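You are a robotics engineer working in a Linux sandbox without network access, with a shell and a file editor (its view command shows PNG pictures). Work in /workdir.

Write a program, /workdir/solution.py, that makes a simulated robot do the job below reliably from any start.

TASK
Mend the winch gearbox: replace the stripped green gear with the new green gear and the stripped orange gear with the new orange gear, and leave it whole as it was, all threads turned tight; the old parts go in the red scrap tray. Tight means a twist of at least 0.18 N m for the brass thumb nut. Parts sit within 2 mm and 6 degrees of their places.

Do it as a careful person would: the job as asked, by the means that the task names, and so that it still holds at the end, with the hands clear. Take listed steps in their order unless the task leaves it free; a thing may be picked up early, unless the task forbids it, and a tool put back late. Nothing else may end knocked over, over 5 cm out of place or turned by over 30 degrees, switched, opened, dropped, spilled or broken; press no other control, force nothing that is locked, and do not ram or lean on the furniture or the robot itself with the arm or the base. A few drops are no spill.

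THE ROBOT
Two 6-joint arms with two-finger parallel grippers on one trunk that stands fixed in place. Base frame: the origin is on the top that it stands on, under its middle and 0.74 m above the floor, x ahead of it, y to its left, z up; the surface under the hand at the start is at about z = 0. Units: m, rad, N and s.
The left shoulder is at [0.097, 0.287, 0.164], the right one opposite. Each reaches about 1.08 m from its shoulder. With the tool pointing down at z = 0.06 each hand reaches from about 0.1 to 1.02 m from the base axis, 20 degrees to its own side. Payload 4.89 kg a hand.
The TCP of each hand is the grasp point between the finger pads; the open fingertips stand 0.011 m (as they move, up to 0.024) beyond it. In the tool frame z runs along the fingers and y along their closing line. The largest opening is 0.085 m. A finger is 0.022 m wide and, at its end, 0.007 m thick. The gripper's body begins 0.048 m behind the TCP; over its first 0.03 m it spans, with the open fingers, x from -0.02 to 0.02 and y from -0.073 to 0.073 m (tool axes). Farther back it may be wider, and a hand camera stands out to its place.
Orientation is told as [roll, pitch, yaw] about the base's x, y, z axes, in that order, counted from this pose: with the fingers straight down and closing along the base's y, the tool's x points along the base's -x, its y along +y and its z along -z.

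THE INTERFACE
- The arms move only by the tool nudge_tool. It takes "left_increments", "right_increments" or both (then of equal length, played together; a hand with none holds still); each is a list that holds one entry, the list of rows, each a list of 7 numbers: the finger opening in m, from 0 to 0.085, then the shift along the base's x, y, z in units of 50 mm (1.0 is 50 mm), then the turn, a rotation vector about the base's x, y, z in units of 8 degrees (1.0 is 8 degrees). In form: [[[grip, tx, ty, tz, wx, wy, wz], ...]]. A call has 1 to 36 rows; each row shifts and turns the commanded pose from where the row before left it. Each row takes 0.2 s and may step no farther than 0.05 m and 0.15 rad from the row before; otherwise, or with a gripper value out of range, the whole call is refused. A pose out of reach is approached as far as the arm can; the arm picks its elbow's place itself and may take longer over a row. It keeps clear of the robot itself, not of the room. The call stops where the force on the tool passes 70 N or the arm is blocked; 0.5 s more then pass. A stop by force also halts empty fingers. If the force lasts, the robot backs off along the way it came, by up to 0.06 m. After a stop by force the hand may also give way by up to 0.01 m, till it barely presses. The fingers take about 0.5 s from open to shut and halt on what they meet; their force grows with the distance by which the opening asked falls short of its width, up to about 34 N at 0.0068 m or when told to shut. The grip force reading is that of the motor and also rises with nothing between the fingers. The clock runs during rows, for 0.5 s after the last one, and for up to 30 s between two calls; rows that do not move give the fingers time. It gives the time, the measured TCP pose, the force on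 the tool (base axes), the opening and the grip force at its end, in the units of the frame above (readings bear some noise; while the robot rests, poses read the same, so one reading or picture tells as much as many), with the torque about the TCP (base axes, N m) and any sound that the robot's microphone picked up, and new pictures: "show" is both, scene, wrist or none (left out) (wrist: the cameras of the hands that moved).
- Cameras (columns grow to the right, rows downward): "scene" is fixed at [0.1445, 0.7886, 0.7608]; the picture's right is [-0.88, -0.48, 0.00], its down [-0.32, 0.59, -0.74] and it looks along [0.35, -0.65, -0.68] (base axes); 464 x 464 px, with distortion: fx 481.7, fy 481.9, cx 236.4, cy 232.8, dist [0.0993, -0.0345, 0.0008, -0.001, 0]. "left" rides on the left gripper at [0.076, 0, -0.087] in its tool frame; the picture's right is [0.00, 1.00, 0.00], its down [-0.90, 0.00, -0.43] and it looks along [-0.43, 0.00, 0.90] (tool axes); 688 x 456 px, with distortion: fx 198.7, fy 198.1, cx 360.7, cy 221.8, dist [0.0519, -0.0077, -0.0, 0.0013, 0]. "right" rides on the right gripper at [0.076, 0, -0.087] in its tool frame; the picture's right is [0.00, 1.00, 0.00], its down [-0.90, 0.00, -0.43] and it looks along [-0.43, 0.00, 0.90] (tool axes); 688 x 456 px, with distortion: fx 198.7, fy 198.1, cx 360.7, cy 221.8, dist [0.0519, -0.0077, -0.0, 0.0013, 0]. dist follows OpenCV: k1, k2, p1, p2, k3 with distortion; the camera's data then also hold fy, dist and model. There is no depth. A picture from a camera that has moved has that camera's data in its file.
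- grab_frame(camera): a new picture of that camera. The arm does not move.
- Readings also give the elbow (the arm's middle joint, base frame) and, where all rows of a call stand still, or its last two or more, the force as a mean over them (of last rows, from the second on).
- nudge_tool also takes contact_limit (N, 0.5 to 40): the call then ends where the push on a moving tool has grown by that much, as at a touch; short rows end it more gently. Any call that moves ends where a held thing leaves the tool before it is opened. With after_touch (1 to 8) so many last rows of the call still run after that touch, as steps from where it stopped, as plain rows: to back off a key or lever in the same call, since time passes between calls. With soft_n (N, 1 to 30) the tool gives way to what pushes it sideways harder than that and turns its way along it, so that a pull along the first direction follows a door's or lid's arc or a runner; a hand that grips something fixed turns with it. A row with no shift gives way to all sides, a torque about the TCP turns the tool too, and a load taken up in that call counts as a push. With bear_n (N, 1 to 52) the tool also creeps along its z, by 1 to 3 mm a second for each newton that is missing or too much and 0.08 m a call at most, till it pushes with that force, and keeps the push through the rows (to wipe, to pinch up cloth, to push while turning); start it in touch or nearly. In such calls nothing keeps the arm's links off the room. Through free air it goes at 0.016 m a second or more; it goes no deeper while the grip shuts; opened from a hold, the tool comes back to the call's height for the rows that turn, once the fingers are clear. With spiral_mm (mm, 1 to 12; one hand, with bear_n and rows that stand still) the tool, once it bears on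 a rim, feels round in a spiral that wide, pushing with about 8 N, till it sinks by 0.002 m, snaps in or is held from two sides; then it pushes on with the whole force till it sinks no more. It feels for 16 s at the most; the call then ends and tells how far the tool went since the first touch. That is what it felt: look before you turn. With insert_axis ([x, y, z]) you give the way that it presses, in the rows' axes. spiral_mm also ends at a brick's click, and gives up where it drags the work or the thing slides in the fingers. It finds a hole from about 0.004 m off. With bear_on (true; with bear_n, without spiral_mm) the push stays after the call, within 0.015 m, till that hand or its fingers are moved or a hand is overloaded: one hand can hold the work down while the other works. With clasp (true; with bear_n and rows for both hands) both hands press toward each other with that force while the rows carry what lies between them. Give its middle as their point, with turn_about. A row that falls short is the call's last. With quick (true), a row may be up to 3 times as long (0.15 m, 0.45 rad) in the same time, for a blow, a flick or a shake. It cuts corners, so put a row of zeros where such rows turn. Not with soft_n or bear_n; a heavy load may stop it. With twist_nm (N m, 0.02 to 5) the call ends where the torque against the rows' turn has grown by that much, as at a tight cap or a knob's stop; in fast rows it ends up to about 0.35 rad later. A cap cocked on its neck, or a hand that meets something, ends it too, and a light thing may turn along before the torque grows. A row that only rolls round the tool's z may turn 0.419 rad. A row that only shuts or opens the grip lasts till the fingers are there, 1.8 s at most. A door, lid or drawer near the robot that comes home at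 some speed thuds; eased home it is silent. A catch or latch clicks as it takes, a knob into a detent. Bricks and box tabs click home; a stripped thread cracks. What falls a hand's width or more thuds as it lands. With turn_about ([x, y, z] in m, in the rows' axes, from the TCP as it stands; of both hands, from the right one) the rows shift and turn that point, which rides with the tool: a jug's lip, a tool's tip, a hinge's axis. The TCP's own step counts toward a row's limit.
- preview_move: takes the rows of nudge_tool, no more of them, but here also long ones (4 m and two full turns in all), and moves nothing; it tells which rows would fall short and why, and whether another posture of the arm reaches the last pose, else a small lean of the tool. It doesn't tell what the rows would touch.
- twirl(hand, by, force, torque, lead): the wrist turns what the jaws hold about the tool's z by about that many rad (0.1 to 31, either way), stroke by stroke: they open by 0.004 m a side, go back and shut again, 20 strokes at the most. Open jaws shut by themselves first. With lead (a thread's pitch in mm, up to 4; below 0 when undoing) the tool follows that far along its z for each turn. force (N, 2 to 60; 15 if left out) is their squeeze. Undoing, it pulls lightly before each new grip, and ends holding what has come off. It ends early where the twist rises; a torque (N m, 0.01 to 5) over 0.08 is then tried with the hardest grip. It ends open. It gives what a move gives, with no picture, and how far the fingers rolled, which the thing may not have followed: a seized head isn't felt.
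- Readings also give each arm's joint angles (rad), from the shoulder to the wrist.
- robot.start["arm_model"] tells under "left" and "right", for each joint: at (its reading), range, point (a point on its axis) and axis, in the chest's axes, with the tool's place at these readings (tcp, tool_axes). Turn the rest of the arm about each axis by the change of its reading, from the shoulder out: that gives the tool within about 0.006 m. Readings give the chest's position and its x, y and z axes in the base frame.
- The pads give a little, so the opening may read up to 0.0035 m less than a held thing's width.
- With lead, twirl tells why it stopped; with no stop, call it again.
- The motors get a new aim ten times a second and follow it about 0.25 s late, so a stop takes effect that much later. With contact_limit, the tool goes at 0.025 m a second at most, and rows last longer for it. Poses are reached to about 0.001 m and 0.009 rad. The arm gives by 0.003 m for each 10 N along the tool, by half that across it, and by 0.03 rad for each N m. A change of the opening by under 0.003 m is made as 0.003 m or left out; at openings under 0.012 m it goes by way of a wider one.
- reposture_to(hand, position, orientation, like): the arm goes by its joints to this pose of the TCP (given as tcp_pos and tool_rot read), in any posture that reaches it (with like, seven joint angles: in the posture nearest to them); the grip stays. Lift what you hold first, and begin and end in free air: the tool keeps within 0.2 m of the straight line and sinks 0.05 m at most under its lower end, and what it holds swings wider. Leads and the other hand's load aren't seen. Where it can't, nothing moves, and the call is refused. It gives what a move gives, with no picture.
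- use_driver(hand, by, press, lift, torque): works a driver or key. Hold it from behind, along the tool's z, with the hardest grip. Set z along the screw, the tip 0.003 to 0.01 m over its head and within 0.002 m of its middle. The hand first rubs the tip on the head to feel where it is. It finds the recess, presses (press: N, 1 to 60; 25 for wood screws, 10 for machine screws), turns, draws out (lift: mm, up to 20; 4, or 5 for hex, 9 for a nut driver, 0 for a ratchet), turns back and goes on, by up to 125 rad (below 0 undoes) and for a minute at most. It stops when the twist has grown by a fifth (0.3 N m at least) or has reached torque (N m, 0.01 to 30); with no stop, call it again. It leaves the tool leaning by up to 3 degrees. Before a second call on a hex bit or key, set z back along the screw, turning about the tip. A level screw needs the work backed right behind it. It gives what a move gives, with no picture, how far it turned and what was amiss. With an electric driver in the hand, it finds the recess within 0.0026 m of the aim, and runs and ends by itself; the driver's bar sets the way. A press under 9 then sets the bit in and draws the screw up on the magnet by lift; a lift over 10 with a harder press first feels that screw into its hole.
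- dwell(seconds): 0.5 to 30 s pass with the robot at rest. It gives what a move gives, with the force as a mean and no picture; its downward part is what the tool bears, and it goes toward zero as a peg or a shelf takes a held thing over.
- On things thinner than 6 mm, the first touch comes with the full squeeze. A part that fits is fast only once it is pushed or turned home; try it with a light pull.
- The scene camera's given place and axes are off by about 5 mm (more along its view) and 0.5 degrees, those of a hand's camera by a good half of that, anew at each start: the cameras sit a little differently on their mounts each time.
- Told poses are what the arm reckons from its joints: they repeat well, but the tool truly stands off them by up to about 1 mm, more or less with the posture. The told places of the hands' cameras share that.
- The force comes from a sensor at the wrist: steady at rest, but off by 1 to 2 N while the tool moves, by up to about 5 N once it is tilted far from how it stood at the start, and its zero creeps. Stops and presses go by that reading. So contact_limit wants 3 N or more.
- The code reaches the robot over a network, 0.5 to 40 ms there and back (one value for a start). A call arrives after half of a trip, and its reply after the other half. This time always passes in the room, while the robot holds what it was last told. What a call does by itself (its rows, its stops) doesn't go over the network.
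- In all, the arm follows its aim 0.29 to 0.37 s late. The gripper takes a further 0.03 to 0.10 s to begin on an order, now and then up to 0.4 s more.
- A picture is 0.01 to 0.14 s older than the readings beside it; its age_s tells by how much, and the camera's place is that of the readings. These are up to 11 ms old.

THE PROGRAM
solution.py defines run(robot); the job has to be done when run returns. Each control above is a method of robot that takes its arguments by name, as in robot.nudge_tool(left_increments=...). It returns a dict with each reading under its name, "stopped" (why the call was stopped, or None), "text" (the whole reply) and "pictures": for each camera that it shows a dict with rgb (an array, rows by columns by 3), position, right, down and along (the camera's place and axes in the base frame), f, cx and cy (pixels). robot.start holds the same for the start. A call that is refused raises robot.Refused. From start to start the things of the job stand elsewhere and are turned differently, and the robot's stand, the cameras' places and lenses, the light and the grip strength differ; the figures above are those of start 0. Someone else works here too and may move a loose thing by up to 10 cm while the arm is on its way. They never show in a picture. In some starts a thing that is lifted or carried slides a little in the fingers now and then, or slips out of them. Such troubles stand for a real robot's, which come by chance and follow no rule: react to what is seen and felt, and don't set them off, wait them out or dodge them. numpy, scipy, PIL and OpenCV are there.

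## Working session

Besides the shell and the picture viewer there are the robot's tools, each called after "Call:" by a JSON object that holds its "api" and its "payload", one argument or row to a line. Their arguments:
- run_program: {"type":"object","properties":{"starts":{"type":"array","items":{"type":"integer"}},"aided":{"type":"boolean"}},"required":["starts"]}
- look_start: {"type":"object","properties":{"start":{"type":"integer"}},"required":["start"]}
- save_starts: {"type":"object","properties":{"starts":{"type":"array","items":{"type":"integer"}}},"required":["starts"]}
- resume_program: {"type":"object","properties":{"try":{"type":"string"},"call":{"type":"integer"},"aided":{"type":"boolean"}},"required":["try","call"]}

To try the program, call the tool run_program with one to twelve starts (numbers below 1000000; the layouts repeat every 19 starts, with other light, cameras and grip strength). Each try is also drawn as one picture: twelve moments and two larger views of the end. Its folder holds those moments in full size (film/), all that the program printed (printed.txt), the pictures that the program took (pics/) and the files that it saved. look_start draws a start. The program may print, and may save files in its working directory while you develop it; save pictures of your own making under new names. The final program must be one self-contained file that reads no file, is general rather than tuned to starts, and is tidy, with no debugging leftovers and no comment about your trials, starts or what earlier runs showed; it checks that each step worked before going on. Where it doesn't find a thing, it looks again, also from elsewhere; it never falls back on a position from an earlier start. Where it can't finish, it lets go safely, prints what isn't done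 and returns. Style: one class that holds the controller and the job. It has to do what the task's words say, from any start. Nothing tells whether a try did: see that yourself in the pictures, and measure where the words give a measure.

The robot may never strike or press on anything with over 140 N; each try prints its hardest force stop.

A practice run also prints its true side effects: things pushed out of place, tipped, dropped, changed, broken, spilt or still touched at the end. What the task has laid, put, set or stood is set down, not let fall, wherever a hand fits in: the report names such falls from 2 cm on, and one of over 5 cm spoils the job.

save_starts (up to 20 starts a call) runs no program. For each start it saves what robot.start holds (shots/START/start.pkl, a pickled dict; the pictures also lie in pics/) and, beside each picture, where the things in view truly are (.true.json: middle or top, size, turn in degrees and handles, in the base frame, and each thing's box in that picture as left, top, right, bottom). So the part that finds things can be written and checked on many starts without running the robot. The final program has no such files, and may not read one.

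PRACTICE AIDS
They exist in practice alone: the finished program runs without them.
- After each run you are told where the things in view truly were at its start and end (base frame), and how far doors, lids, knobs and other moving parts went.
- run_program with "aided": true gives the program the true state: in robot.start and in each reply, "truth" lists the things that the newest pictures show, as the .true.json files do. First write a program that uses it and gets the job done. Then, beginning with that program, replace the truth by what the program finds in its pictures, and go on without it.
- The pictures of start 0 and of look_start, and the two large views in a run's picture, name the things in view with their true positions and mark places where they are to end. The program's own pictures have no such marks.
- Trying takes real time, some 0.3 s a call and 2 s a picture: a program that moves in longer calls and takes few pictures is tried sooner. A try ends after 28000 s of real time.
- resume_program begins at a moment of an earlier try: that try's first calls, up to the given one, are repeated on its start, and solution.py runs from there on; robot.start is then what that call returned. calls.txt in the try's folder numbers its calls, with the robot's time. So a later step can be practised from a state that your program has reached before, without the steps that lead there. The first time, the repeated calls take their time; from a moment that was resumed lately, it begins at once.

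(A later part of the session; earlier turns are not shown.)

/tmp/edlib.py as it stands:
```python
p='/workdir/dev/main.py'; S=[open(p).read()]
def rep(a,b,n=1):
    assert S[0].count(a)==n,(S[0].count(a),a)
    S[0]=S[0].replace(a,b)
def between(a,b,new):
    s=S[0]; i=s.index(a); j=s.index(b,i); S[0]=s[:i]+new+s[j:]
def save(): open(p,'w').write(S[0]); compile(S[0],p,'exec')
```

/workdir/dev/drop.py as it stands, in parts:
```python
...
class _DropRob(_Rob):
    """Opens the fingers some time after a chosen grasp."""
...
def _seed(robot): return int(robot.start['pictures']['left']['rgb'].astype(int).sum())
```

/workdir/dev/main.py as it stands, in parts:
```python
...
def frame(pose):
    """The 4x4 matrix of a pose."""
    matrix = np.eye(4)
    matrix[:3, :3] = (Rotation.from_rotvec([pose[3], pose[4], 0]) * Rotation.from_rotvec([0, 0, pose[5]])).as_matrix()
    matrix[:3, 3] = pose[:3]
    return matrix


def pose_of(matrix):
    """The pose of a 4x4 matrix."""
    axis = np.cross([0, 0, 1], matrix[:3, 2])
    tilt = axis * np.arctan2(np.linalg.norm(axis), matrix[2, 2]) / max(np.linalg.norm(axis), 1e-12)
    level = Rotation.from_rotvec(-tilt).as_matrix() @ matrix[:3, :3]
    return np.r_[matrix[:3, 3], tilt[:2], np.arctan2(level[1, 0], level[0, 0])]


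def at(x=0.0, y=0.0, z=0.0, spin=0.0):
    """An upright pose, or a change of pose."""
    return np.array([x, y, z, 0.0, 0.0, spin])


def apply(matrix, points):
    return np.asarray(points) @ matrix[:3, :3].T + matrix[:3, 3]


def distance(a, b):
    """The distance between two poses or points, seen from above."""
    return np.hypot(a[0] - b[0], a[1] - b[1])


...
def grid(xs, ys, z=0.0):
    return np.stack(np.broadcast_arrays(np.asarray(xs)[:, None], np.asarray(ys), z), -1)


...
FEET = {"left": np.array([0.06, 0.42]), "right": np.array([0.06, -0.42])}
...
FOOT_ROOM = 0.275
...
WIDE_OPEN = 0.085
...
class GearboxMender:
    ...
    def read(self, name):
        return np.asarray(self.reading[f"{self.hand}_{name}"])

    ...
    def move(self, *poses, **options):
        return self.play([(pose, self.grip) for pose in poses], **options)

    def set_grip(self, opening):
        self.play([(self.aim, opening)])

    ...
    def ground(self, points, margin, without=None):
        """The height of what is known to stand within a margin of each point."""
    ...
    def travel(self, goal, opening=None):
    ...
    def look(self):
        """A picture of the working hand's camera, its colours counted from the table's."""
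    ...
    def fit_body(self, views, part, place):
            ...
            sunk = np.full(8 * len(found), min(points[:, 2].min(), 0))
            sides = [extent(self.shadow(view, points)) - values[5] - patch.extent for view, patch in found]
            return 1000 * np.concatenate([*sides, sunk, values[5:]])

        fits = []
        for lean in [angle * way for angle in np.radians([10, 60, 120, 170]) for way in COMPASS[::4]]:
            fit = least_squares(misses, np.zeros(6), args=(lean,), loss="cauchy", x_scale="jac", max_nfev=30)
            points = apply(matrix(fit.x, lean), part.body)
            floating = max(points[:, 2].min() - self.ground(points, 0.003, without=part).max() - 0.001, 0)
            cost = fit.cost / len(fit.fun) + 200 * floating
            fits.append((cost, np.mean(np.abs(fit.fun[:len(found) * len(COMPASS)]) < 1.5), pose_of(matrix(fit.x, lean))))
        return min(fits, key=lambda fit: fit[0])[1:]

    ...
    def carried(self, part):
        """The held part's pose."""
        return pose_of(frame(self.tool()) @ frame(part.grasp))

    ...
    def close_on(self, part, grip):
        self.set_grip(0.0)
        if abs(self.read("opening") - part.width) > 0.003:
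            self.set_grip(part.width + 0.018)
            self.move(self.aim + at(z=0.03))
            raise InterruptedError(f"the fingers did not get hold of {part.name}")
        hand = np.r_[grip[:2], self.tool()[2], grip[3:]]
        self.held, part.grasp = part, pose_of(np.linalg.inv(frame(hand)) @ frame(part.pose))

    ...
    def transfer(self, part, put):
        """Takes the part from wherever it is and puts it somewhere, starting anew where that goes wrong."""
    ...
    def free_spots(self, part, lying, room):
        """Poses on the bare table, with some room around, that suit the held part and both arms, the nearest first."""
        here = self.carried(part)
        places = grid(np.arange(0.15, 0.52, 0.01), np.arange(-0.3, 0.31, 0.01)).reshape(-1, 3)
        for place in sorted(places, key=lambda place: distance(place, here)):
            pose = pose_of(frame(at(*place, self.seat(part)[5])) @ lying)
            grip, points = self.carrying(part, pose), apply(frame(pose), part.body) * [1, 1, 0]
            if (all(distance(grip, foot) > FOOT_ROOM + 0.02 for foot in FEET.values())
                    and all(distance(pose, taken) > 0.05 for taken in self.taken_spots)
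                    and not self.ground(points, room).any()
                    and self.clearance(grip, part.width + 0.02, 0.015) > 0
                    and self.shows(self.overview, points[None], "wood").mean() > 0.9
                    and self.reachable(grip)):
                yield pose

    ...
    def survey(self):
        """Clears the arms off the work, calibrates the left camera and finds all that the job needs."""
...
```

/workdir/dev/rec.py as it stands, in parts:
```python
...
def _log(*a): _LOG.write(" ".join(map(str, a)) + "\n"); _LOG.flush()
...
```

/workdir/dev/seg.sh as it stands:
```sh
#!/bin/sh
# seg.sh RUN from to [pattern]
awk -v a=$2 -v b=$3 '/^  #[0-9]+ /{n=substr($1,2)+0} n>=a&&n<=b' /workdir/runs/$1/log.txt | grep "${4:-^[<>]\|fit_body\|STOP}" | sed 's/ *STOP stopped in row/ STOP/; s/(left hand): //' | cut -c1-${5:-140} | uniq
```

```bash
cd /workdir; dev/seg.sh 021_start127 281 400 '^[<>]\|fit_body\|STOP\|T brass\|preview' 150 | head -70; echo ------; dev/seg.sh 021_start127 649 800 '^[<>]\|fit_body\|STOP\|T blue\|RESULT' 150 | head -40
```

```text
> measure_on_pin the second nut (call 282)
< measure_on_pin False None
> search the second nut (call 285)
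> examine the second nut [366.1 28.7 0.0 | 0.0 0.0 0.0] (call 288)
      fit_body 0.90 [367.3 29.0 14.6 | -37.5 176.1 84.0] tilt 180 cpu 0.5
< examine True [367.3 29.0 14.6 | -37.5 176.1 84.0]
> take_by_rim the second nut (call 304)
> close_on the second nut [367.3 29.0 25.2 | 0.0 0.0 -168.0] (call 309)
> turn_up the second nut (call 311)
> set_down the second nut [370.0 -50.9 19.7 | -126.0 0.1 -90.0] (call 312)
  #314 t=569.1 l n14 contac=4 [370.5 -59.5 24.8 | -0.7 54.2 -90.8] F [0.0, 0.6, 2.6] Mz 0.01 op 0.0255 41.0 STOP 13 the force on the tool changed by a
> let_go (call 314)
> examine the second nut [370.5 -50.4 19.7 | -0.0 -0.0 162.6] (call 317)
      T brass thumb nut [0.369, -0.03, 0.008] -19.0 180 [0.0, 0.015]
      T brass thumb nut [0.18, -0.12, 0.008] 110.0 0 [0.0, 0.015]
      fit_body 0.94 [368.3 -29.6 14.7 | 154.6 92.1 -178.4] tilt 180 cpu 0.5
< examine True [368.3 -29.6 14.7 | 154.6 92.1 -178.4]
> take_by_rim the second nut (call 329)
> close_on the second nut [368.3 -29.6 25.2 | 0.0 0.0 -209.2] (call 334)
> turn_up the second nut (call 336)
> set_down the second nut [370.0 -51.4 19.7 | -126.0 0.1 -30.0] (call 337)
  #339 t=615.4 l n14 contac=4 [371.2 -60.6 25.4 | 0.2 54.1 -90.2] F [0.2, 1.1, 3.0] Mz 0.03 op 0.0259 41.1 STOP 13 the force on the tool changed by as
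> let_go (call 339)
> examine the second nut [371.3 -52.0 19.7 | -0.0 0.0 0.1] (call 342)
      T brass thumb nut [0.37, -0.032, 0.008] 104.0 180 [0.0, 0.015]
      fit_body 0.99 [369.4 -32.4 14.8 | -6.5 179.9 -175.9] tilt 180 cpu 0.5
< examine True [369.4 -32.4 14.8 | -6.5 179.9 -175.9]
> take_by_rim the second nut (call 354)
> close_on the second nut [369.4 -32.4 25.2 | 0.0 0.0 -177.9] (call 358)
> turn_up the second nut (call 360)
> set_down the second nut [370.0 -51.7 19.7 | -126.0 0.1 -90.0] (call 361)
  #363 t=660.4 l n14 contac=4 [370.1 -60.7 25.1 | -0.5 53.8 -90.3] F [-0.6, 0.8, 1.6] Mz -0.05 op 0.0259 40.8 STOP 13 the force on the tool changed by
> let_go (call 363)
> examine the second nut [370.1 -52.5 19.7 | -0.0 -0.0 -87.2] (call 366)
      T brass thumb nut [0.367, -0.032, 0.008] -156.0 180 [0.0, 0.015]
      T brass thumb nut [0.18, -0.12, 0.008] 110.0 0 [0.0, 0.015]
      fit_body 0.96 [366.7 -32.3 14.7 | -158.5 -85.2 176.5] tilt 180 cpu 0.5
< examine True [366.7 -32.3 14.7 | -158.5 -85.2 176.5]
> take_by_rim the second nut (call 378)
> close_on the second nut [366.7 -32.3 25.2 | 0.0 0.0 -31.7] (call 382)
> turn_up the second nut (call 384)
> set_down the second nut [370.0 -51.6 19.7 | -126.0 0.1 -30.0] (call 385)
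  #387 t=700.2 l n14 contac=4 [369.9 -59.5 25.4 | -0.3 53.8 -90.3] F [-0.3, 0.0, 1.1] Mz 0.02 op 0.0252 40.5 STOP 13 the force on the tool changed by 
> let_go (call 387)
> examine the second nut [369.9 -51.1 19.7 | -0.0 -0.0 178.5] (call 390)
      T brass thumb nut [0.366, -0.031, 0.008] 151.0 180 [0.0, 0.015]
------
> measure_on_pin the blue gear (call 650)
< measure_on_pin False None
> search the blue gear (call 653)
> examine the blue gear [431.5 -18.3 0.0 | 0.0 0.0 0.0] (call 656)
      fit_body 0.81 [429.9 -17.9 16.6 | 17.5 -175.9 -166.8] tilt 177 cpu 0.4
< examine True [429.9 -17.9 16.6 | 17.5 -175.9 -166.8]
> take_by_rim the blue gear (call 664)
> close_on the blue gear [420.7 -18.8 24.6 | 3.7 -37.6 -174.3] (call 669)
> turn_up the blue gear (call 671)
> set_down the blue gear [410.0 -305.4 27.2 | 103.0 -0.1 -90.0] (call 672)
  #674 t=1206.9 l n14 contac=4 [410.4 -300.1 38.1 | -0.1 -35.8 -90.1] F [3.8, 0.6, -0.5] Mz -0.33 op 0.0511 40.7 STOP 13 the force on the tool changed
> let_go (call 674)
> examine the blue gear [410.4 -305.5 27.2 | 0.0 -0.0 -82.8] (call 677)
      fit_body 0.74 [410.2 -342.8 15.7 | -44.4 -174.4 -88.6] tilt 180 cpu 0.5
< examine True [410.2 -342.8 15.7 | -44.4 -174.4 -88.6]
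> take_by_rim the blue gear (call 690)
> close_on the blue gear [399.8 -337.0 22.5 | -26.4 -47.1 -209.3] (call 694)
> turn_up the blue gear (call 696)
> set_down the blue gear [410.0 -307.5 26.3 | 90.0 -0.1 -90.0] (call 697)
  #699 t=1252.2 l n14 contac=4 [410.2 -299.2 37.3 | -0.1 -35.8 -90.2] F [3.4, 0.3, -1.3] Mz -0.3 op 0.0511 40.6 STOP 13 the force on the tool changed 
> let_go (call 699)
> examine the blue gear [410.1 -306.6 26.3 | 0.0 -0.0 0.3] (call 702)
      fit_body 0.85 [410.1 -306.0 25.6 | 93.5 0.0 79.4] tilt 94 cpu 0.5
< examine True [410.1 -306.0 25.6 | 93.5 0.0 79.4]
> take_by_rim the blue gear (call 715)
> close_on the blue gear [410.1 -313.6 39.5 | 14.4 0.0 90.0] (call 724)
> turn_up the blue gear (call 726)
<! turn_up RuntimeError('there is no room to lay the blue gear aside')
<! transfer RuntimeError('there is no room to lay the blue gear aside')
RESULT FAIL the blue gear view 97 call 649  there is no room to lay the blue gear aside
> transfer the stripped orange gear scrap (call 738)
> measure_on_pin the stripped orange gear (call 738)
< measure_on_pin True [279.7 21.5 40.0 | 0.0 0.0 -90.0]
> lift_off the stripped orange gear (call 741)
> close_on the stripped orange gear [279.7 21.5 81.5 | 0.0 0.0 -90.0] (call 743)
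> scrap the stripped orange gear (call 745)
> find_tray  (call 749)
> find_tray  (call 753)
> set_down the stripped orange gear [244.2 -241.2 4.0 | 0.0 0.0 -90.0] (call 753)
  #755 t=1330.3 l n14 contac=4 [244.1 -241.9 45.0 | 0.0 0.0 -90.2] F [1.3, 0.4, 1.0] Mz 0.0 op 0.0129 40.5 STOP 13 the force on the tool changed by as
```

```bash
cd /workdir; dev/seg.sh 021_start127 724 740 '.' 260 | head -30; echo; dev/seg.sh 021_start129 591 640 '^[<>]\|fit\|STOP\|T blue\|RESULT' 150 | head -24;  echo; dev/seg.sh 021_start128 996 1030 '^[<>]\|fit\|STOP\|T blue\|RESULT' 150 | head -24
```

```text
  #724 t=1292.4 l n7 contac=5 [410.5 -313.6 38.8 | 0.1 -14.3 90.0] F [0.7, 0.4, 0.6] Mz 0.02 op 0.0707 0.0  
> close_on the blue gear [410.1 -313.6 39.5 | 14.4 0.0 90.0] (call 724)
  #725 t=1294.1 l n1  [410.6 -313.6 39.8 | 0.1 -14.5 90.0] F [1.1, 1.1, 3.4] Mz 0.04 op 0.0511 40.8  
  #726 t=1295.0 l n1  [410.3 -313.8 59.5 | 0.1 -14.4 90.0] F [0.7, 0.4, -0.2] Mz 0.02 op 0.0511 40.6  
> turn_up the blue gear (call 726)
  #727 preview NO left hand would fall short: row 7, 8, 9, 10, 11, 12, 13, 14, 15, 16, 17, 18 (row 7: joint 3 at its end (1 is at the shoulder); short by 0.002 m and 0.209 rad; no clear posture reaches the last pose fr
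  #728 preview NO left hand would fall short: row 6, 7, 8, 9, 10, 11, 12, 13, 14, 15, 16, 17, 18 (row 6: joint 3 at its end (1 is at the shoulder); short by 0.002 m and 0.052 rad; no clear posture reaches the last pose
  #729 preview NO left hand would fall short: row 7, 8, 9, 10, 11, 12, 13, 14, 15, 16, 17, 18 (row 7: joint 3 at its end (1 is at the shoulder); short by 0.001 m and 0.157 rad; no clear posture reaches the last pose fr
  #730 preview NO left hand would fall short: row 6, 7, 8, 9, 10, 11, 12, 13, 14, 15, 16, 17, 18 (row 6: joint 3 at its end (1 is at the shoulder); short by 0.002 m and 0.052 rad; no clear posture reaches the last pose
  #731 preview NO left hand would fall short: row 6, 7, 8, 9, 10, 11, 12, 13, 14, 15, 16, 17, 18 (row 6: joint 3 at its end (1 is at the shoulder); short by 0.002 m and 0.105 rad; no clear posture reaches the last pose
  #732 preview NO left hand would fall short: row 6, 7, 8, 9, 10, 11, 12, 13, 14, 15, 16, 17, 18 (row 6: joint 3 at its end (1 is at the shoulder); short by 0.003 m and 0.105 rad; no clear posture reaches the last pose
  #733 preview NO left hand would fall short: row 6, 7, 8, 9, 10, 11, 12, 13, 14, 15, 16, 17, 18 (row 6: joint 3 at its end (1 is at the shoulder); short by 0.003 m and 0.157 rad; no clear posture reaches the last pose
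  #734 preview NO left hand would fall short: row 6, 7, 8, 9, 10, 11, 12, 13, 14, 15, 16, 17, 18 (row 6: joint 3 at its end (1 is at the shoulder); short by 0.004 m and 0.157 rad; no clear posture reaches the last pose
  #735 preview NO left hand would fall short: row 6, 7, 8, 9, 10, 11, 12, 13, 14, 15, 16, 17, 18 (row 6: joint 3 at its end (1 is at the shoulder); short by 0.005 m and 0.192 rad; no clear posture reaches the last pose
  #736 preview NO left hand would fall short: row 6, 7, 8, 9, 10, 11, 12, 13, 14, 15, 16, 17, 18 (row 6: joint 3 at its end (1 is at the shoulder); short by 0.006 m and 0.209 rad; no clear posture reaches the last pose
  #737 preview NO left hand would fall short: row 6, 7, 8, 9, 10, 11, 12, 13, 14, 15, 16, 17, 18 (row 6: joint 3 at its end (1 is at the shoulder); short by 0.007 m and 0.209 rad; no clear posture reaches the last pose
<! turn_up RuntimeError('there is no room to lay the blue gear aside')
<! transfer RuntimeError('there is no room to lay the blue gear aside')
RESULT FAIL the blue gear view 97 call 649  there is no room to lay the blue gear aside
  #738 t=1301.3 l n1  [410.3 -313.8 59.4 | 0.1 -14.4 90.0] F [0.9, 0.2, -0.3] Mz 0.03 op 0.0847 0.0  
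> transfer the stripped orange gear scrap (call 738)
> measure_on_pin the stripped orange gear (call 738)
  #739 t=1308.2 l n31  [279.7 22.6 120.5 | 0.0 -0.2 -90.3] F [1.6, 0.0, 0.0] Mz -0.01 op 0.0307 0.0  
  #740 t=1309.1 l n1  [279.9 22.8 120.2 | 0.0 -0.2 -90.2] F [1.7, 0.2, 0.2] Mz -0.02 op 0.0307 0.1  
    VIEW 108
      scan n126 0.51 [279.7 21.5 40.0 | 0.0 0.0 -80.0] cpu 0.0
      fit n252 0.46 [279.7 21.5 39.3 | 0.0 0.0 -80.9]
      fit n252 0.55 [280.2 22.5 40.9 | 0.0 0.0 -81.4]
< measure_on_pin True [279.7 21.5 40.0 | 0.0 0.0 -90.0]
> lift_off the stripped orange gear (call 741)

> measure_on_pin the blue gear (call 592)
      fit n252 0.08 [280.3 -64.4 69.4 | 0.0 0.0 -90.5]
      fit n252 0.11 [280.6 -64.3 68.3 | 0.0 0.0 -90.6]
< measure_on_pin False None
> search the blue gear (call 595)
> examine the blue gear [350.9 -40.6 0.0 | 0.0 0.0 0.0] (call 598)
      fit_body 0.79 [349.7 -39.7 7.3 | 1.9 7.9 -0.2] tilt 8 cpu 0.5
      fit n252 0.35 [351.1 -40.2 0.0 | 0.0 0.0 4.1]
      fit n252 0.36 [350.8 -39.8 0.0 | 0.0 0.0 5.8]
      fit n252 0.38 [350.7 -39.7 0.0 | 0.0 0.0 5.6]
      fit n252 0.31 [351.5 -40.2 0.0 | 0.0 0.0 8.1]
      fit n252 0.32 [353.1 -40.1 0.0 | 0.0 0.0 10.9]
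      fit n252 0.37 [354.0 -40.0 0.0 | 0.0 0.0 12.0]
      fit n252 0.75 [350.5 -39.6 6.9 | -0.2 0.0 5.5]
      fit n252 0.74 [350.5 -39.6 6.9 | -0.2 0.0 5.5]
      fit n252 0.74 [350.5 -39.6 6.9 | -0.1 0.0 5.5]
      fit n252 0.74 [350.5 -39.6 6.9 | -0.2 0.0 5.5]
      fit n252 0.74 [350.5 -39.6 6.9 | -0.1 0.0 5.5]
      fit n252 0.43 [351.8 -38.5 5.3 | 2.1 4.1 9.4]
< examine True [350.5 -39.6 6.9 | -0.2 0.0 5.5]
> pick_up the blue gear (call 614)
> measure  the blue gear (call 618)
      fit n252 0.89 [350.8 -38.7 8.9 | 0.5 -0.6 5.7]
< measure True [350.8 -38.7 8.9 | 0.5 -0.6 5.7]

> measure_on_pin the blue gear (call 997)
      fit n252 0.11 [280.0 -114.9 72.5 | 0.0 0.0 -78.5]
      fit n252 0.12 [280.4 -112.7 76.3 | 0.0 0.0 -79.5]
< measure_on_pin False None
> search the blue gear (call 1000)
> examine the blue gear [321.2 -122.6 0.0 | 0.0 0.0 0.0] (call 1003)
      fit_body 0.71 [318.7 -117.6 18.5 | -2.0 -0.3 -1.1] tilt 2 cpu 0.5
      fit n252 0.14 [317.7 -113.7 0.0 | 0.0 0.0 1.2]
      fit n252 0.17 [318.2 -112.7 0.0 | 0.0 0.0 4.5]
      fit n252 0.17 [318.4 -113.1 0.0 | 0.0 0.0 4.1]
      fit n252 0.14 [317.9 -115.9 0.0 | 0.0 0.0 12.1]
      fit n252 0.15 [317.2 -115.1 0.0 | 0.0 0.0 12.5]
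      fit n252 0.16 [316.9 -113.3 0.0 | 0.0 0.0 15.8]
      fit n252 0.76 [319.6 -117.4 18.1 | 0.2 -3.2 4.4]
< examine True [319.6 -117.4 18.1 | 0.2 -3.2 4.4]
> pick_up the blue gear (call 1020)
> measure  the blue gear (call 1024)
      fit n252 0.75 [319.6 -117.5 18.8 | -0.2 -2.7 4.2]
< measure True [319.6 -117.5 18.8 | -0.2 -2.7 4.2]
> close_on the blue gear [318.0 -117.4 51.3 | -0.2 -2.7 -15.0] (call 1026)
<! close_on InterruptedError('the fingers did not get hold of the blue gear')
<! pick_up InterruptedError('the fingers did not get hold of the blue gear')
> pick_up the blue gear (call 1029)
```

```bash
cd /workdir; for a in "127 513 580" "128 831 900" "129 445 510"; do set -- $a; echo == $1; dev/seg.sh 021_start$1 $2 $3 '^[<>]\|fit\|scan\|STOP\|T bearing\|RESULT\|VIEW' 130 | grep -v "n252\|n120\|n36\|n48" | head -34; done
```

```text
== 127
> measure_on_pin the bearing bar (call 514)
    VIEW 64
      scan n80 -0.16 [279.7 34.6 65.0 | 0.0 0.0 90.0] cpu 0.0
      fit n160 0.18 [279.7 34.6 62.0 | 0.0 0.0 90.0]
      fit n160 0.15 [280.7 35.4 60.7 | 0.0 0.0 89.4]
< measure_on_pin False None
> search the bearing bar (call 517)
    VIEW 65
    VIEW 66
      scan n80 0.21 [355.2 -243.4 0.0 | 0.0 0.0 132.0] cpu 0.5
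      scan n80 0.29 [532.0 654.0 0.0 | 0.0 0.0 0.0] cpu 0.5
      scan n80 0.26 [21.2 -364.9 0.0 | 0.0 0.0 244.0] cpu 0.5
    VIEW 67
      scan n80 0.40 [317.0 289.5 0.0 | 0.0 0.0 48.0] cpu 0.6
      scan n80 0.35 [82.4 684.5 0.0 | 0.0 0.0 100.0] cpu 0.5
    VIEW 68
    VIEW 69
      scan n80 0.24 [512.6 -583.9 0.0 | 0.0 0.0 88.0] cpu 0.5
      scan n80 0.61 [227.7 19.7 0.0 | 0.0 0.0 264.0] cpu 0.5
> examine the bearing bar [227.7 19.7 0.0 | 0.0 0.0 264.0] (call 532)
    VIEW 70
    VIEW 71
    VIEW 72
    VIEW 73
      fit n160 0.12 [226.1 20.7 0.0 | 0.0 0.0 263.5]
      fit n160 0.17 [231.1 20.4 6.1 | -1.8 -39.3 261.9]
< examine False None
      scan n80 0.22 [6.5 -425.2 0.0 | 0.0 0.0 276.0] cpu 0.5
    VIEW 74
      scan n80 0.25 [136.8 636.0 0.0 | 0.0 0.0 4.0] cpu 0.6
      scan n80 0.83 [236.4 105.3 0.0 | 0.0 0.0 264.0] cpu 0.6
> examine the bearing bar [236.4 105.3 0.0 | 0.0 0.0 264.0] (call 553)
    VIEW 75
    VIEW 76
== 128
> measure_on_pin the bearing bar (call 832)
    VIEW 123
      scan n80 -0.06 [280.0 -65.6 65.0 | 0.0 0.0 90.0] cpu 0.0
      fit n160 0.18 [280.0 -65.6 62.9 | 0.0 0.0 90.0]
      fit n160 0.18 [279.9 -65.3 62.2 | 0.0 0.0 90.3]
< measure_on_pin False None
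> search the bearing bar (call 835)
    VIEW 124
    VIEW 125
      scan n80 0.51 [319.6 -256.3 0.0 | 0.0 0.0 260.0] cpu 0.5
> examine the bearing bar [319.6 -256.3 0.0 | 0.0 0.0 260.0] (call 841)
    VIEW 126
    VIEW 127
    VIEW 128
    VIEW 129
      fit n160 0.14 [320.2 -253.1 0.0 | 0.0 0.0 263.9]
      fit n160 0.15 [319.3 -254.4 -2.2 | 4.6 8.3 263.6]
< examine False None
      scan n80 0.31 [9.2 -379.1 0.0 | 0.0 0.0 252.0] cpu 0.6
    VIEW 130
      scan n80 0.36 [92.2 620.2 0.0 | 0.0 0.0 104.0] cpu 0.6
      scan n80 0.27 [372.1 244.5 0.0 | 0.0 0.0 44.0] cpu 0.5
      scan n80 0.36 [610.5 554.6 0.0 | 0.0 0.0 0.0] cpu 0.6
    VIEW 131
    VIEW 132
      scan n80 0.26 [574.8 -504.5 0.0 | 0.0 0.0 268.0] cpu 0.6
    VIEW 133
      scan n80 0.49 [303.5 -25.5 0.0 | 0.0 0.0 236.0] cpu 0.6
> fetch the bearing bar (call 871)
> change_to right (call 871)
> transfer the bearing bar lay_aside (call 874)
> locate the bearing bar (call 874)
> measure_on_pin the bearing bar (call 875)
    VIEW 134
== 129
> measure_on_pin the bearing bar (call 446)
    VIEW 69
      scan n80 -0.11 [280.3 -15.1 65.0 | 0.0 0.0 90.0] cpu 0.0
      fit n160 0.16 [280.3 -15.1 62.3 | 0.0 0.0 90.0]
      fit n160 0.18 [279.6 -14.8 62.0 | 0.0 0.0 90.1]
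< measure_on_pin False None
> search the bearing bar (call 449)
    VIEW 70
    VIEW 71
      scan n80 0.26 [306.2 -216.8 0.0 | 0.0 0.0 276.0] cpu 0.6
      scan n80 0.40 [-2.9 -420.8 0.0 | 0.0 0.0 72.0] cpu 0.6
    VIEW 72
      scan n80 0.45 [83.3 675.6 0.0 | 0.0 0.0 100.0] cpu 0.6
      scan n80 0.27 [403.3 226.3 0.0 | 0.0 0.0 88.0] cpu 0.6
    VIEW 73
    VIEW 74
      scan n80 0.22 [513.1 -546.9 0.0 | 0.0 0.0 104.0] cpu 0.6
      scan n80 0.51 [226.0 -7.1 0.0 | 0.0 0.0 268.0] cpu 0.6
> examine the bearing bar [226.0 -7.1 0.0 | 0.0 0.0 268.0] (call 464)
    VIEW 75
    VIEW 76
    VIEW 77
    VIEW 78
      fit n160 0.20 [223.8 -2.6 0.0 | 0.0 0.0 266.1]
      fit n160 0.23 [224.1 -1.2 -1.3 | -1.0 -21.6 269.5]
< examine False None
    VIEW 79
      scan n80 0.57 [204.2 132.3 0.0 | 0.0 0.0 260.0] cpu 0.6
> examine the bearing bar [204.2 132.3 0.0 | 0.0 0.0 260.0] (call 485)
    VIEW 80
    VIEW 81
    VIEW 82
      fit n160 0.25 [208.5 134.8 0.0 | 0.0 0.0 261.2]
      fit n160 0.49 [208.3 135.7 4.2 | -3.2 -20.0 261.1]
```

```bash
cd /workdir; cat dev/t_exam.py; cat dev/vw.py; cat dev/drop.py
```

```text
import sys; sys.path.insert(0,'/workdir/dev')
from t_body import *
for k,(run,name,place,ns) in enumerate(cases(sys.argv[1:])):
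    m,vs,p=get(run,name,ns); t=truth(vs,p,place); m.look_round=lambda _:vs; p.pose=None
    qs=[]; f=m.fit; fb=m.fit_body
    def fit(*a,**kw):
        r=f(*a,**kw); qs.append(r[0]); return r
    def fitb(*a):
        r=fb(*a); b.append('%.2f t%.0f'%(r[0],np.degrees(tilt(r[1])) if r[1] is not None else -1)); return r
    b=[]; m.fit=fit; m.fit_body=fitb
    ok=m.examine(p,place); n=len(m.phases(p,place))
    c=ok and apply(frame(p.pose),[0,0,p.body[:,2].max()/2])
    print(k,run[4:-1],ns[0],len(ns),name[4:],*b,['%.2f'%max(qs[i:i+n]) for i in range(0,len(qs),n)],'%s t%.0f'%(np.round(c*1e3),np.degrees(tilt(p.pose))) if ok else 'NO','| true',t and (np.round(np.array(t['centre'])*1e3).tolist(),t['tilt']))
import sys,pickle,glob; sys.path.insert(0,'/workdir/dev')
from main import *
np.set_printoptions(precision=3,suppress=True,linewidth=200)
class Fake:
    Refused=Exception; start={}
def P(p): return 'None' if p is None else '[%.1f %.1f %.1f | %.1f %.1f %.1f]' % (*(np.asarray(p[:3]) * 1e3), *np.degrees(p[3:6]))
def load(run,n):
    d=pickle.load(open(glob.glob('/workdir/runs/%s*/v%03d.pkl'%(run,n))[0],'rb'))
    m=GearboxMender(Fake()); m.hand=d['which']; m.gearbox,m.leaflet,m.tray=d['gearbox'],d['leaflet'],d['tray']
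    eye=m.eyes[m.hand]=SimpleNamespace(mount=d['mount'],white=d['white'])
    for p in m.parts:
        p.pose,p.grasp=d['parts'].get(p.name,(None,None))
        if p.name==d['held']: m.held=p
    v=SimpleNamespace(raw=d['lens']['rgb'],rgb=cv2.GaussianBlur(d['lens']['rgb'].astype('f4'),(0,0),0.6)/d['white'],lens=d['lens'],hand=d['hand'],opening=d['opening'],eye=eye,truth=d['truth'],tag='%s/%d'%(run,n))
    return m,v
def draw(m,v,outline,matrix,z=3,pad=12):
    im=cv2.resize(v.raw,None,fx=z,fy=z,interpolation=cv2.INTER_CUBIC)
    Q=apply(matrix,m.silhouette(v,outline,matrix)); uv=m.project(v,Q); ok=m.visible(v,Q)
    for p,k in zip(uv,ok): cv2.circle(im,tuple(np.int32(((p+0.5)*z-0.5)*16)),14,(0,255,255) if k else (255,0,255),-1,cv2.LINE_AA,4)
    a=np.maximum((uv.min(0)-pad)*z,0).astype(int); b=((uv.max(0)+pad)*z).astype(int)
    return im[a[1]:b[1],a[0]:b[0]]
def crop(v,r=(0,0,688,456),z=1):
    im=cv2.resize(v.raw[r[1]:r[3],r[0]:r[2]],None,fx=z,fy=z,interpolation=cv2.INTER_CUBIC); cv2.putText(im,v.tag,(4,14),0,0.5,(255,255,0),1); return im
def sheet(ims,W=1900,p='/tmp/m.png'):
    rows=[[]]
    for i in ims:
        if i.size==0: continue
        if sum(j.shape[1] for j in rows[-1])+i.shape[1]>W and rows[-1]: rows.append([])
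        rows[-1].append(i[:,:W])
    out=[]; W=max(sum(i.shape[1] for i in r) for r in rows)
    for r in rows:
        h=max(i.shape[0] for i in r); o=np.hstack([cv2.copyMakeBorder(i,0,h-i.shape[0],0,0,0) for i in r]); out.append(cv2.copyMakeBorder(o,0,0,0,W-o.shape[1],0))
    cv2.imwrite(p,np.vstack(out)[:,:,::-1])
if __name__=='__main__':
    import argparse
    a=argparse.ArgumentParser(); a.add_argument('v',nargs='+'); a.add_argument('-z',type=float,default=0.9); a.add_argument('-r',default='0,0,688,456'); a=a.parse_args()
    ims=[]
    for s in a.v:
        run,ns=s.split(':')
        ims+=[crop(load(run,int(n))[1],list(map(int,a.r.split(','))),a.z) for n in ns.split(',')]
    sheet(ims)

# ======== DEV: emulated drops ========
class _DropRob(_Rob):
    """Opens the fingers some time after a chosen grasp."""
    due = None
    def nudge_tool(s, **k):
        call = _Rob.__getattr__(s, 'nudge_tool')
        key = [a for a in k if 'incre' in a][0]; rows = k[key][0]
        if s.due is not None and 'bear_n' not in k and s.clock + 0.2 * len(rows) + 0.3 > s.due:
            n = int(np.clip((s.due - s.clock) / 0.2, 0, len(rows) - 1)); s.due = None
            rows = [list(r) for r in rows[:n + 3]]
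            for r in rows[n:]: r[0] = s.width + 0.01
            _log('DROP at row', n)
            call(**{**k, key: [rows]})
            r = call(**{key: [[[0.0] * 7]]}); r['stopped'] = 'the held thing left the tool'
            return r
        return call(**k)
class _DropDev(_Dev):
    def wants_drop(s, part): return False
    def close_on(s, part, *a):
        super().close_on(part, *a)
        if s.wants_drop(part): s.robot.due, s.robot.width = s.robot.clock + s.rng.uniform(0.8, 3.8), part.width
    def let_go(s, *a):
        s.robot.due = None; super().let_go(*a)
    def screw_on(s, *a):
        s.robot.due = None; super().screw_on(*a)
def _seed(robot): return int(robot.start['pictures']['left']['rgb'].astype(int).sum())
```

```bash
cd /workdir; cat > /tmp/e1.py <<'E'
from edlib import *
rep('''            floating = max(points[:, 2].min() - self.ground(points, 0.003, without=part).max() - 0.001, 0)
''','''            floating = max(points[:, 2].min() - self.ground(points.mean(0), 0.003, without=part) - 0.001, 0)
''')
rep('''        if abs(self.read("opening") - part.width) > 0.003:
            self.set_grip(part.width + 0.018)
''','''        if abs(self.read("opening") - part.width) > 0.003:
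            part.pose = None
            self.set_grip(part.width + 0.018)
''')
rep('''        """Poses on the bare table, with some room around, that suit the held part and both arms, the nearest first."""
        here = self.carried(part)
        places = grid(np.arange(0.15, 0.52, 0.01), np.arange(-0.3, 0.31, 0.01)).reshape(-1, 3)
''','''        """Poses for the held part on the bare table, with some room around and within reach, the nearest first."""
        here = self.carried(part)
        places = grid(np.arange(0.15, 0.55, 0.01), np.arange(-0.3, 0.5, 0.01)).reshape(-1, 3)
''')
rep('''all(distance(grip, foot) > FOOT_ROOM + 0.02 for foot in FEET.values())''','''all(distance(grip, FEET[hand]) > FOOT_ROOM + 0.02 for hand in ("left", self.hand))''')
save()
E
cd /tmp && python3 e1.py; cd /workdir; python3 dev/t_exam.py 021 > /tmp/ex_new.txt; cp dev/main.py /tmp/main_new.py; cp dev/main_v3.py dev/main.py; python3 dev/t_exam.py 021 > /tmp/ex_old.txt; cp /tmp/main_new.py dev/main.py; diff /tmp/ex_old.txt /tmp/ex_new.txt; wc -l /tmp/ex_new.txt; grep -h "Trying\|Stopped" runs/0{0[5-9],1[0-6],22}_*/printed.txt | sort | uniq -c | sort -rn | head -30
```

```text
11c11
< 10 start127 117 4 new green gear 0.91 t10 ['0.35', '0.71'] [342. 110.  21.] t13 | true None
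---
> 10 start127 117 4 new green gear 0.91 t10 ['0.34', '0.71'] [342. 110.  21.] t13 | true None
33c33
< 32 start128 161 4 blue gear 0.71 t2 ['0.17', '0.77'] [ 319. -117.   26.] t3 | true ([320.0, -117.0, 19.0], 177)
---
> 32 start128 161 4 blue gear 0.70 t178 ['0.17'] [ 319. -118.   18.] t178 | true ([320.0, -117.0, 19.0], 177)
36c36
< 35 start128 219 4 new orange gear 0.62 t21 ['0.21', '0.49'] [247. -43.  32.] t21 | true ([246.0, -44.0, 32.0], 25)
---
> 35 start128 219 4 new orange gear 0.61 t21 ['0.21', '0.49'] [247. -44.  32.] t21 | true ([246.0, -44.0, 32.0], 25)
44c44
< 43 start129 103 3 blue gear 0.81 t8 ['0.38', '0.75'] [351. -40.  15.] t0 | true ([350.0, -40.0, 8.0], 180)
---
> 43 start129 103 3 blue gear 0.72 t175 ['0.39'] [349. -39.   9.] t175 | true ([350.0, -40.0, 8.0], 180)
46c46
< 45 start129 139 3 new green gear 0.92 t12 ['0.32', '0.65'] [200. -71.  21.] t15 | true ([199.0, -71.0, 23.0], 15)
---
> 45 start129 139 3 new green gear 0.93 t12 ['0.32', '0.65'] [200. -71.  21.] t15 | true ([199.0, -71.0, 23.0], 15)
73c73
< 72 start131 119 4 new orange gear 0.69 t12 ['0.29', '0.62'] [329.  42.  20.] t9 | true ([329.0, 42.0, 21.0], 9)
---
> 72 start131 119 4 new orange gear 0.70 t12 ['0.29', '0.62'] [329.  42.  20.] t9 | true ([329.0, 42.0, 21.0], 9)
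90c90
< 89 start132 140 3 blue gear 0.79 t11 ['0.45', '0.77'] [400. 208.  12.] t12 | true ([400.0, 208.0, 13.0], 12)
---
> 89 start132 140 3 blue gear 0.79 t11 ['0.45', '0.76'] [400. 208.  12.] t12 | true ([400.0, 208.0, 13.0], 12)
99 /tmp/ex_new.txt
      8 Trying again: the second nut did not run down its thread.
      5 Trying again: the first nut did not run down its thread.
      3 Trying again: the bearing bar slipped out of the fingers.
      3 Trying again: the bearing bar is not in its place.
      3 Stopped: the bearing bar is out of reach. Not done: fit the bearing bar, fit the first nut, fit the second nut, check the work.
      2 Trying again: the first nut slipped out of the fingers.
      2 Trying again: the first nut did not come off.
      2 Trying again: the fingers did not get hold of the blue gear.
      2 Trying again: the bearing bar is no longer where it stood.
      1 Trying again: the new orange gear slipped out of the fingers.
      1 Trying again: the new orange gear is not in its place.
      1 Trying again: the new orange gear is no longer where it stood.
      1 Trying again: the new green gear slipped out of the fingers.
      1 Trying again: the fingers did not get hold of the new orange gear.
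      1 Trying again: the bearing bar did not go down its pin.
      1 Stopped: the second nut could not be moved. Not done: fit the second nut, check the work.
      1 Stopped: the first nut is out of reach. Not done: fit the first nut, fit the second nut, check the work.
      1 Stopped: the bearing bar is out of reach. Not done: take off the bearing bar, take off the blue gear, scrap the stripped orange gear, scrap the stripped green gear, fit the new green gear, fit the new orange gear, fit the blue gear, fit the bearing bar, fit the first nut, fit the second nut, check the work.
```

```bash
cd /workdir; ls dev; cat > dev/x_bar.py <<'E'

def _tname(part): return {'nut': 'brass thumb nut', 'bar': 'bearing bar'}.get(part.kind) or ('' if part.sound else 'stripped ') + part.colour + ' gear'
class _Bar(_DropDev):
    armed = False
    def wants_drop(s, part):
        a, s.armed = s.armed, False
        return a
    def state(s, part):
        t = [t for t in s.robot.lastpic.get('truth') or [] if t['name'] == _tname(part)]
        return ' '.join('%s y%s t%s z%s' % (np.round(apply(np.linalg.inv(s.gearbox), x['centre'])[:2] * 1e3), x['yaw'], x['tilt'], x['foot_top_z']) for x in t)
    def locate(s, part):
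        if s.hand == 'left':
            s.move(s.aim + at(z=0.05)); s.travel(pose_of(s.gearbox @ frame(at(0, 0, 0.3, -np.pi / 2))), WIDE_OPEN); s.look(); s.before.append(s.state(part))
        super().locate(part)
    def run(s):
        s.before = []; s.survey()
        for nut in s.nuts: s.transfer(nut, s.lay_aside)
        for k in range(8):
            s.before, c0, n0, s.armed = [], s.nv, s.robot.n, True
            put = (s.lay_aside, s.fit_on)[k % 2]
            try:
                s.transfer(s.bar, put)
                _log('RESULT ok', put.__name__, 'view', c0, 'call', n0, '+%d' % (s.robot.n - n0), s.before)
            except (RuntimeError, InterruptedError) as e:
                _log('RESULT FAIL', put.__name__, 'view', c0, 'call', n0, s.before, e)
                break
def print(*a): _log('PRINT', *a)
def run(robot):
    r = _DropRob(robot); m = _Bar(r); m.rng = np.random.default_rng(_seed(robot))
    try: m.run()
    except Exception: _log(_tb.format_exc()); print(_tb.format_exc()[-1500:])
E
cat dev/main.py dev/rec.py dev/drop.py dev/x_bar.py > solution.py; python3 -c "import solution"
```

```text
base.py
build.sh
drop.py
ev.sh
geo.py
main.py
main_v1.py
main_v2.py
main_v3.py
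mont.py
rec.py
res.py
seg.sh
t_bias.py
t_body.py
t_cal.py
t_exam.py
t_hand.py
t_parts.py
t_pres.py
t_survey.py
tab.py
vis.py
vw.py
x_back.py
x_drop.py
x_turn.py
```

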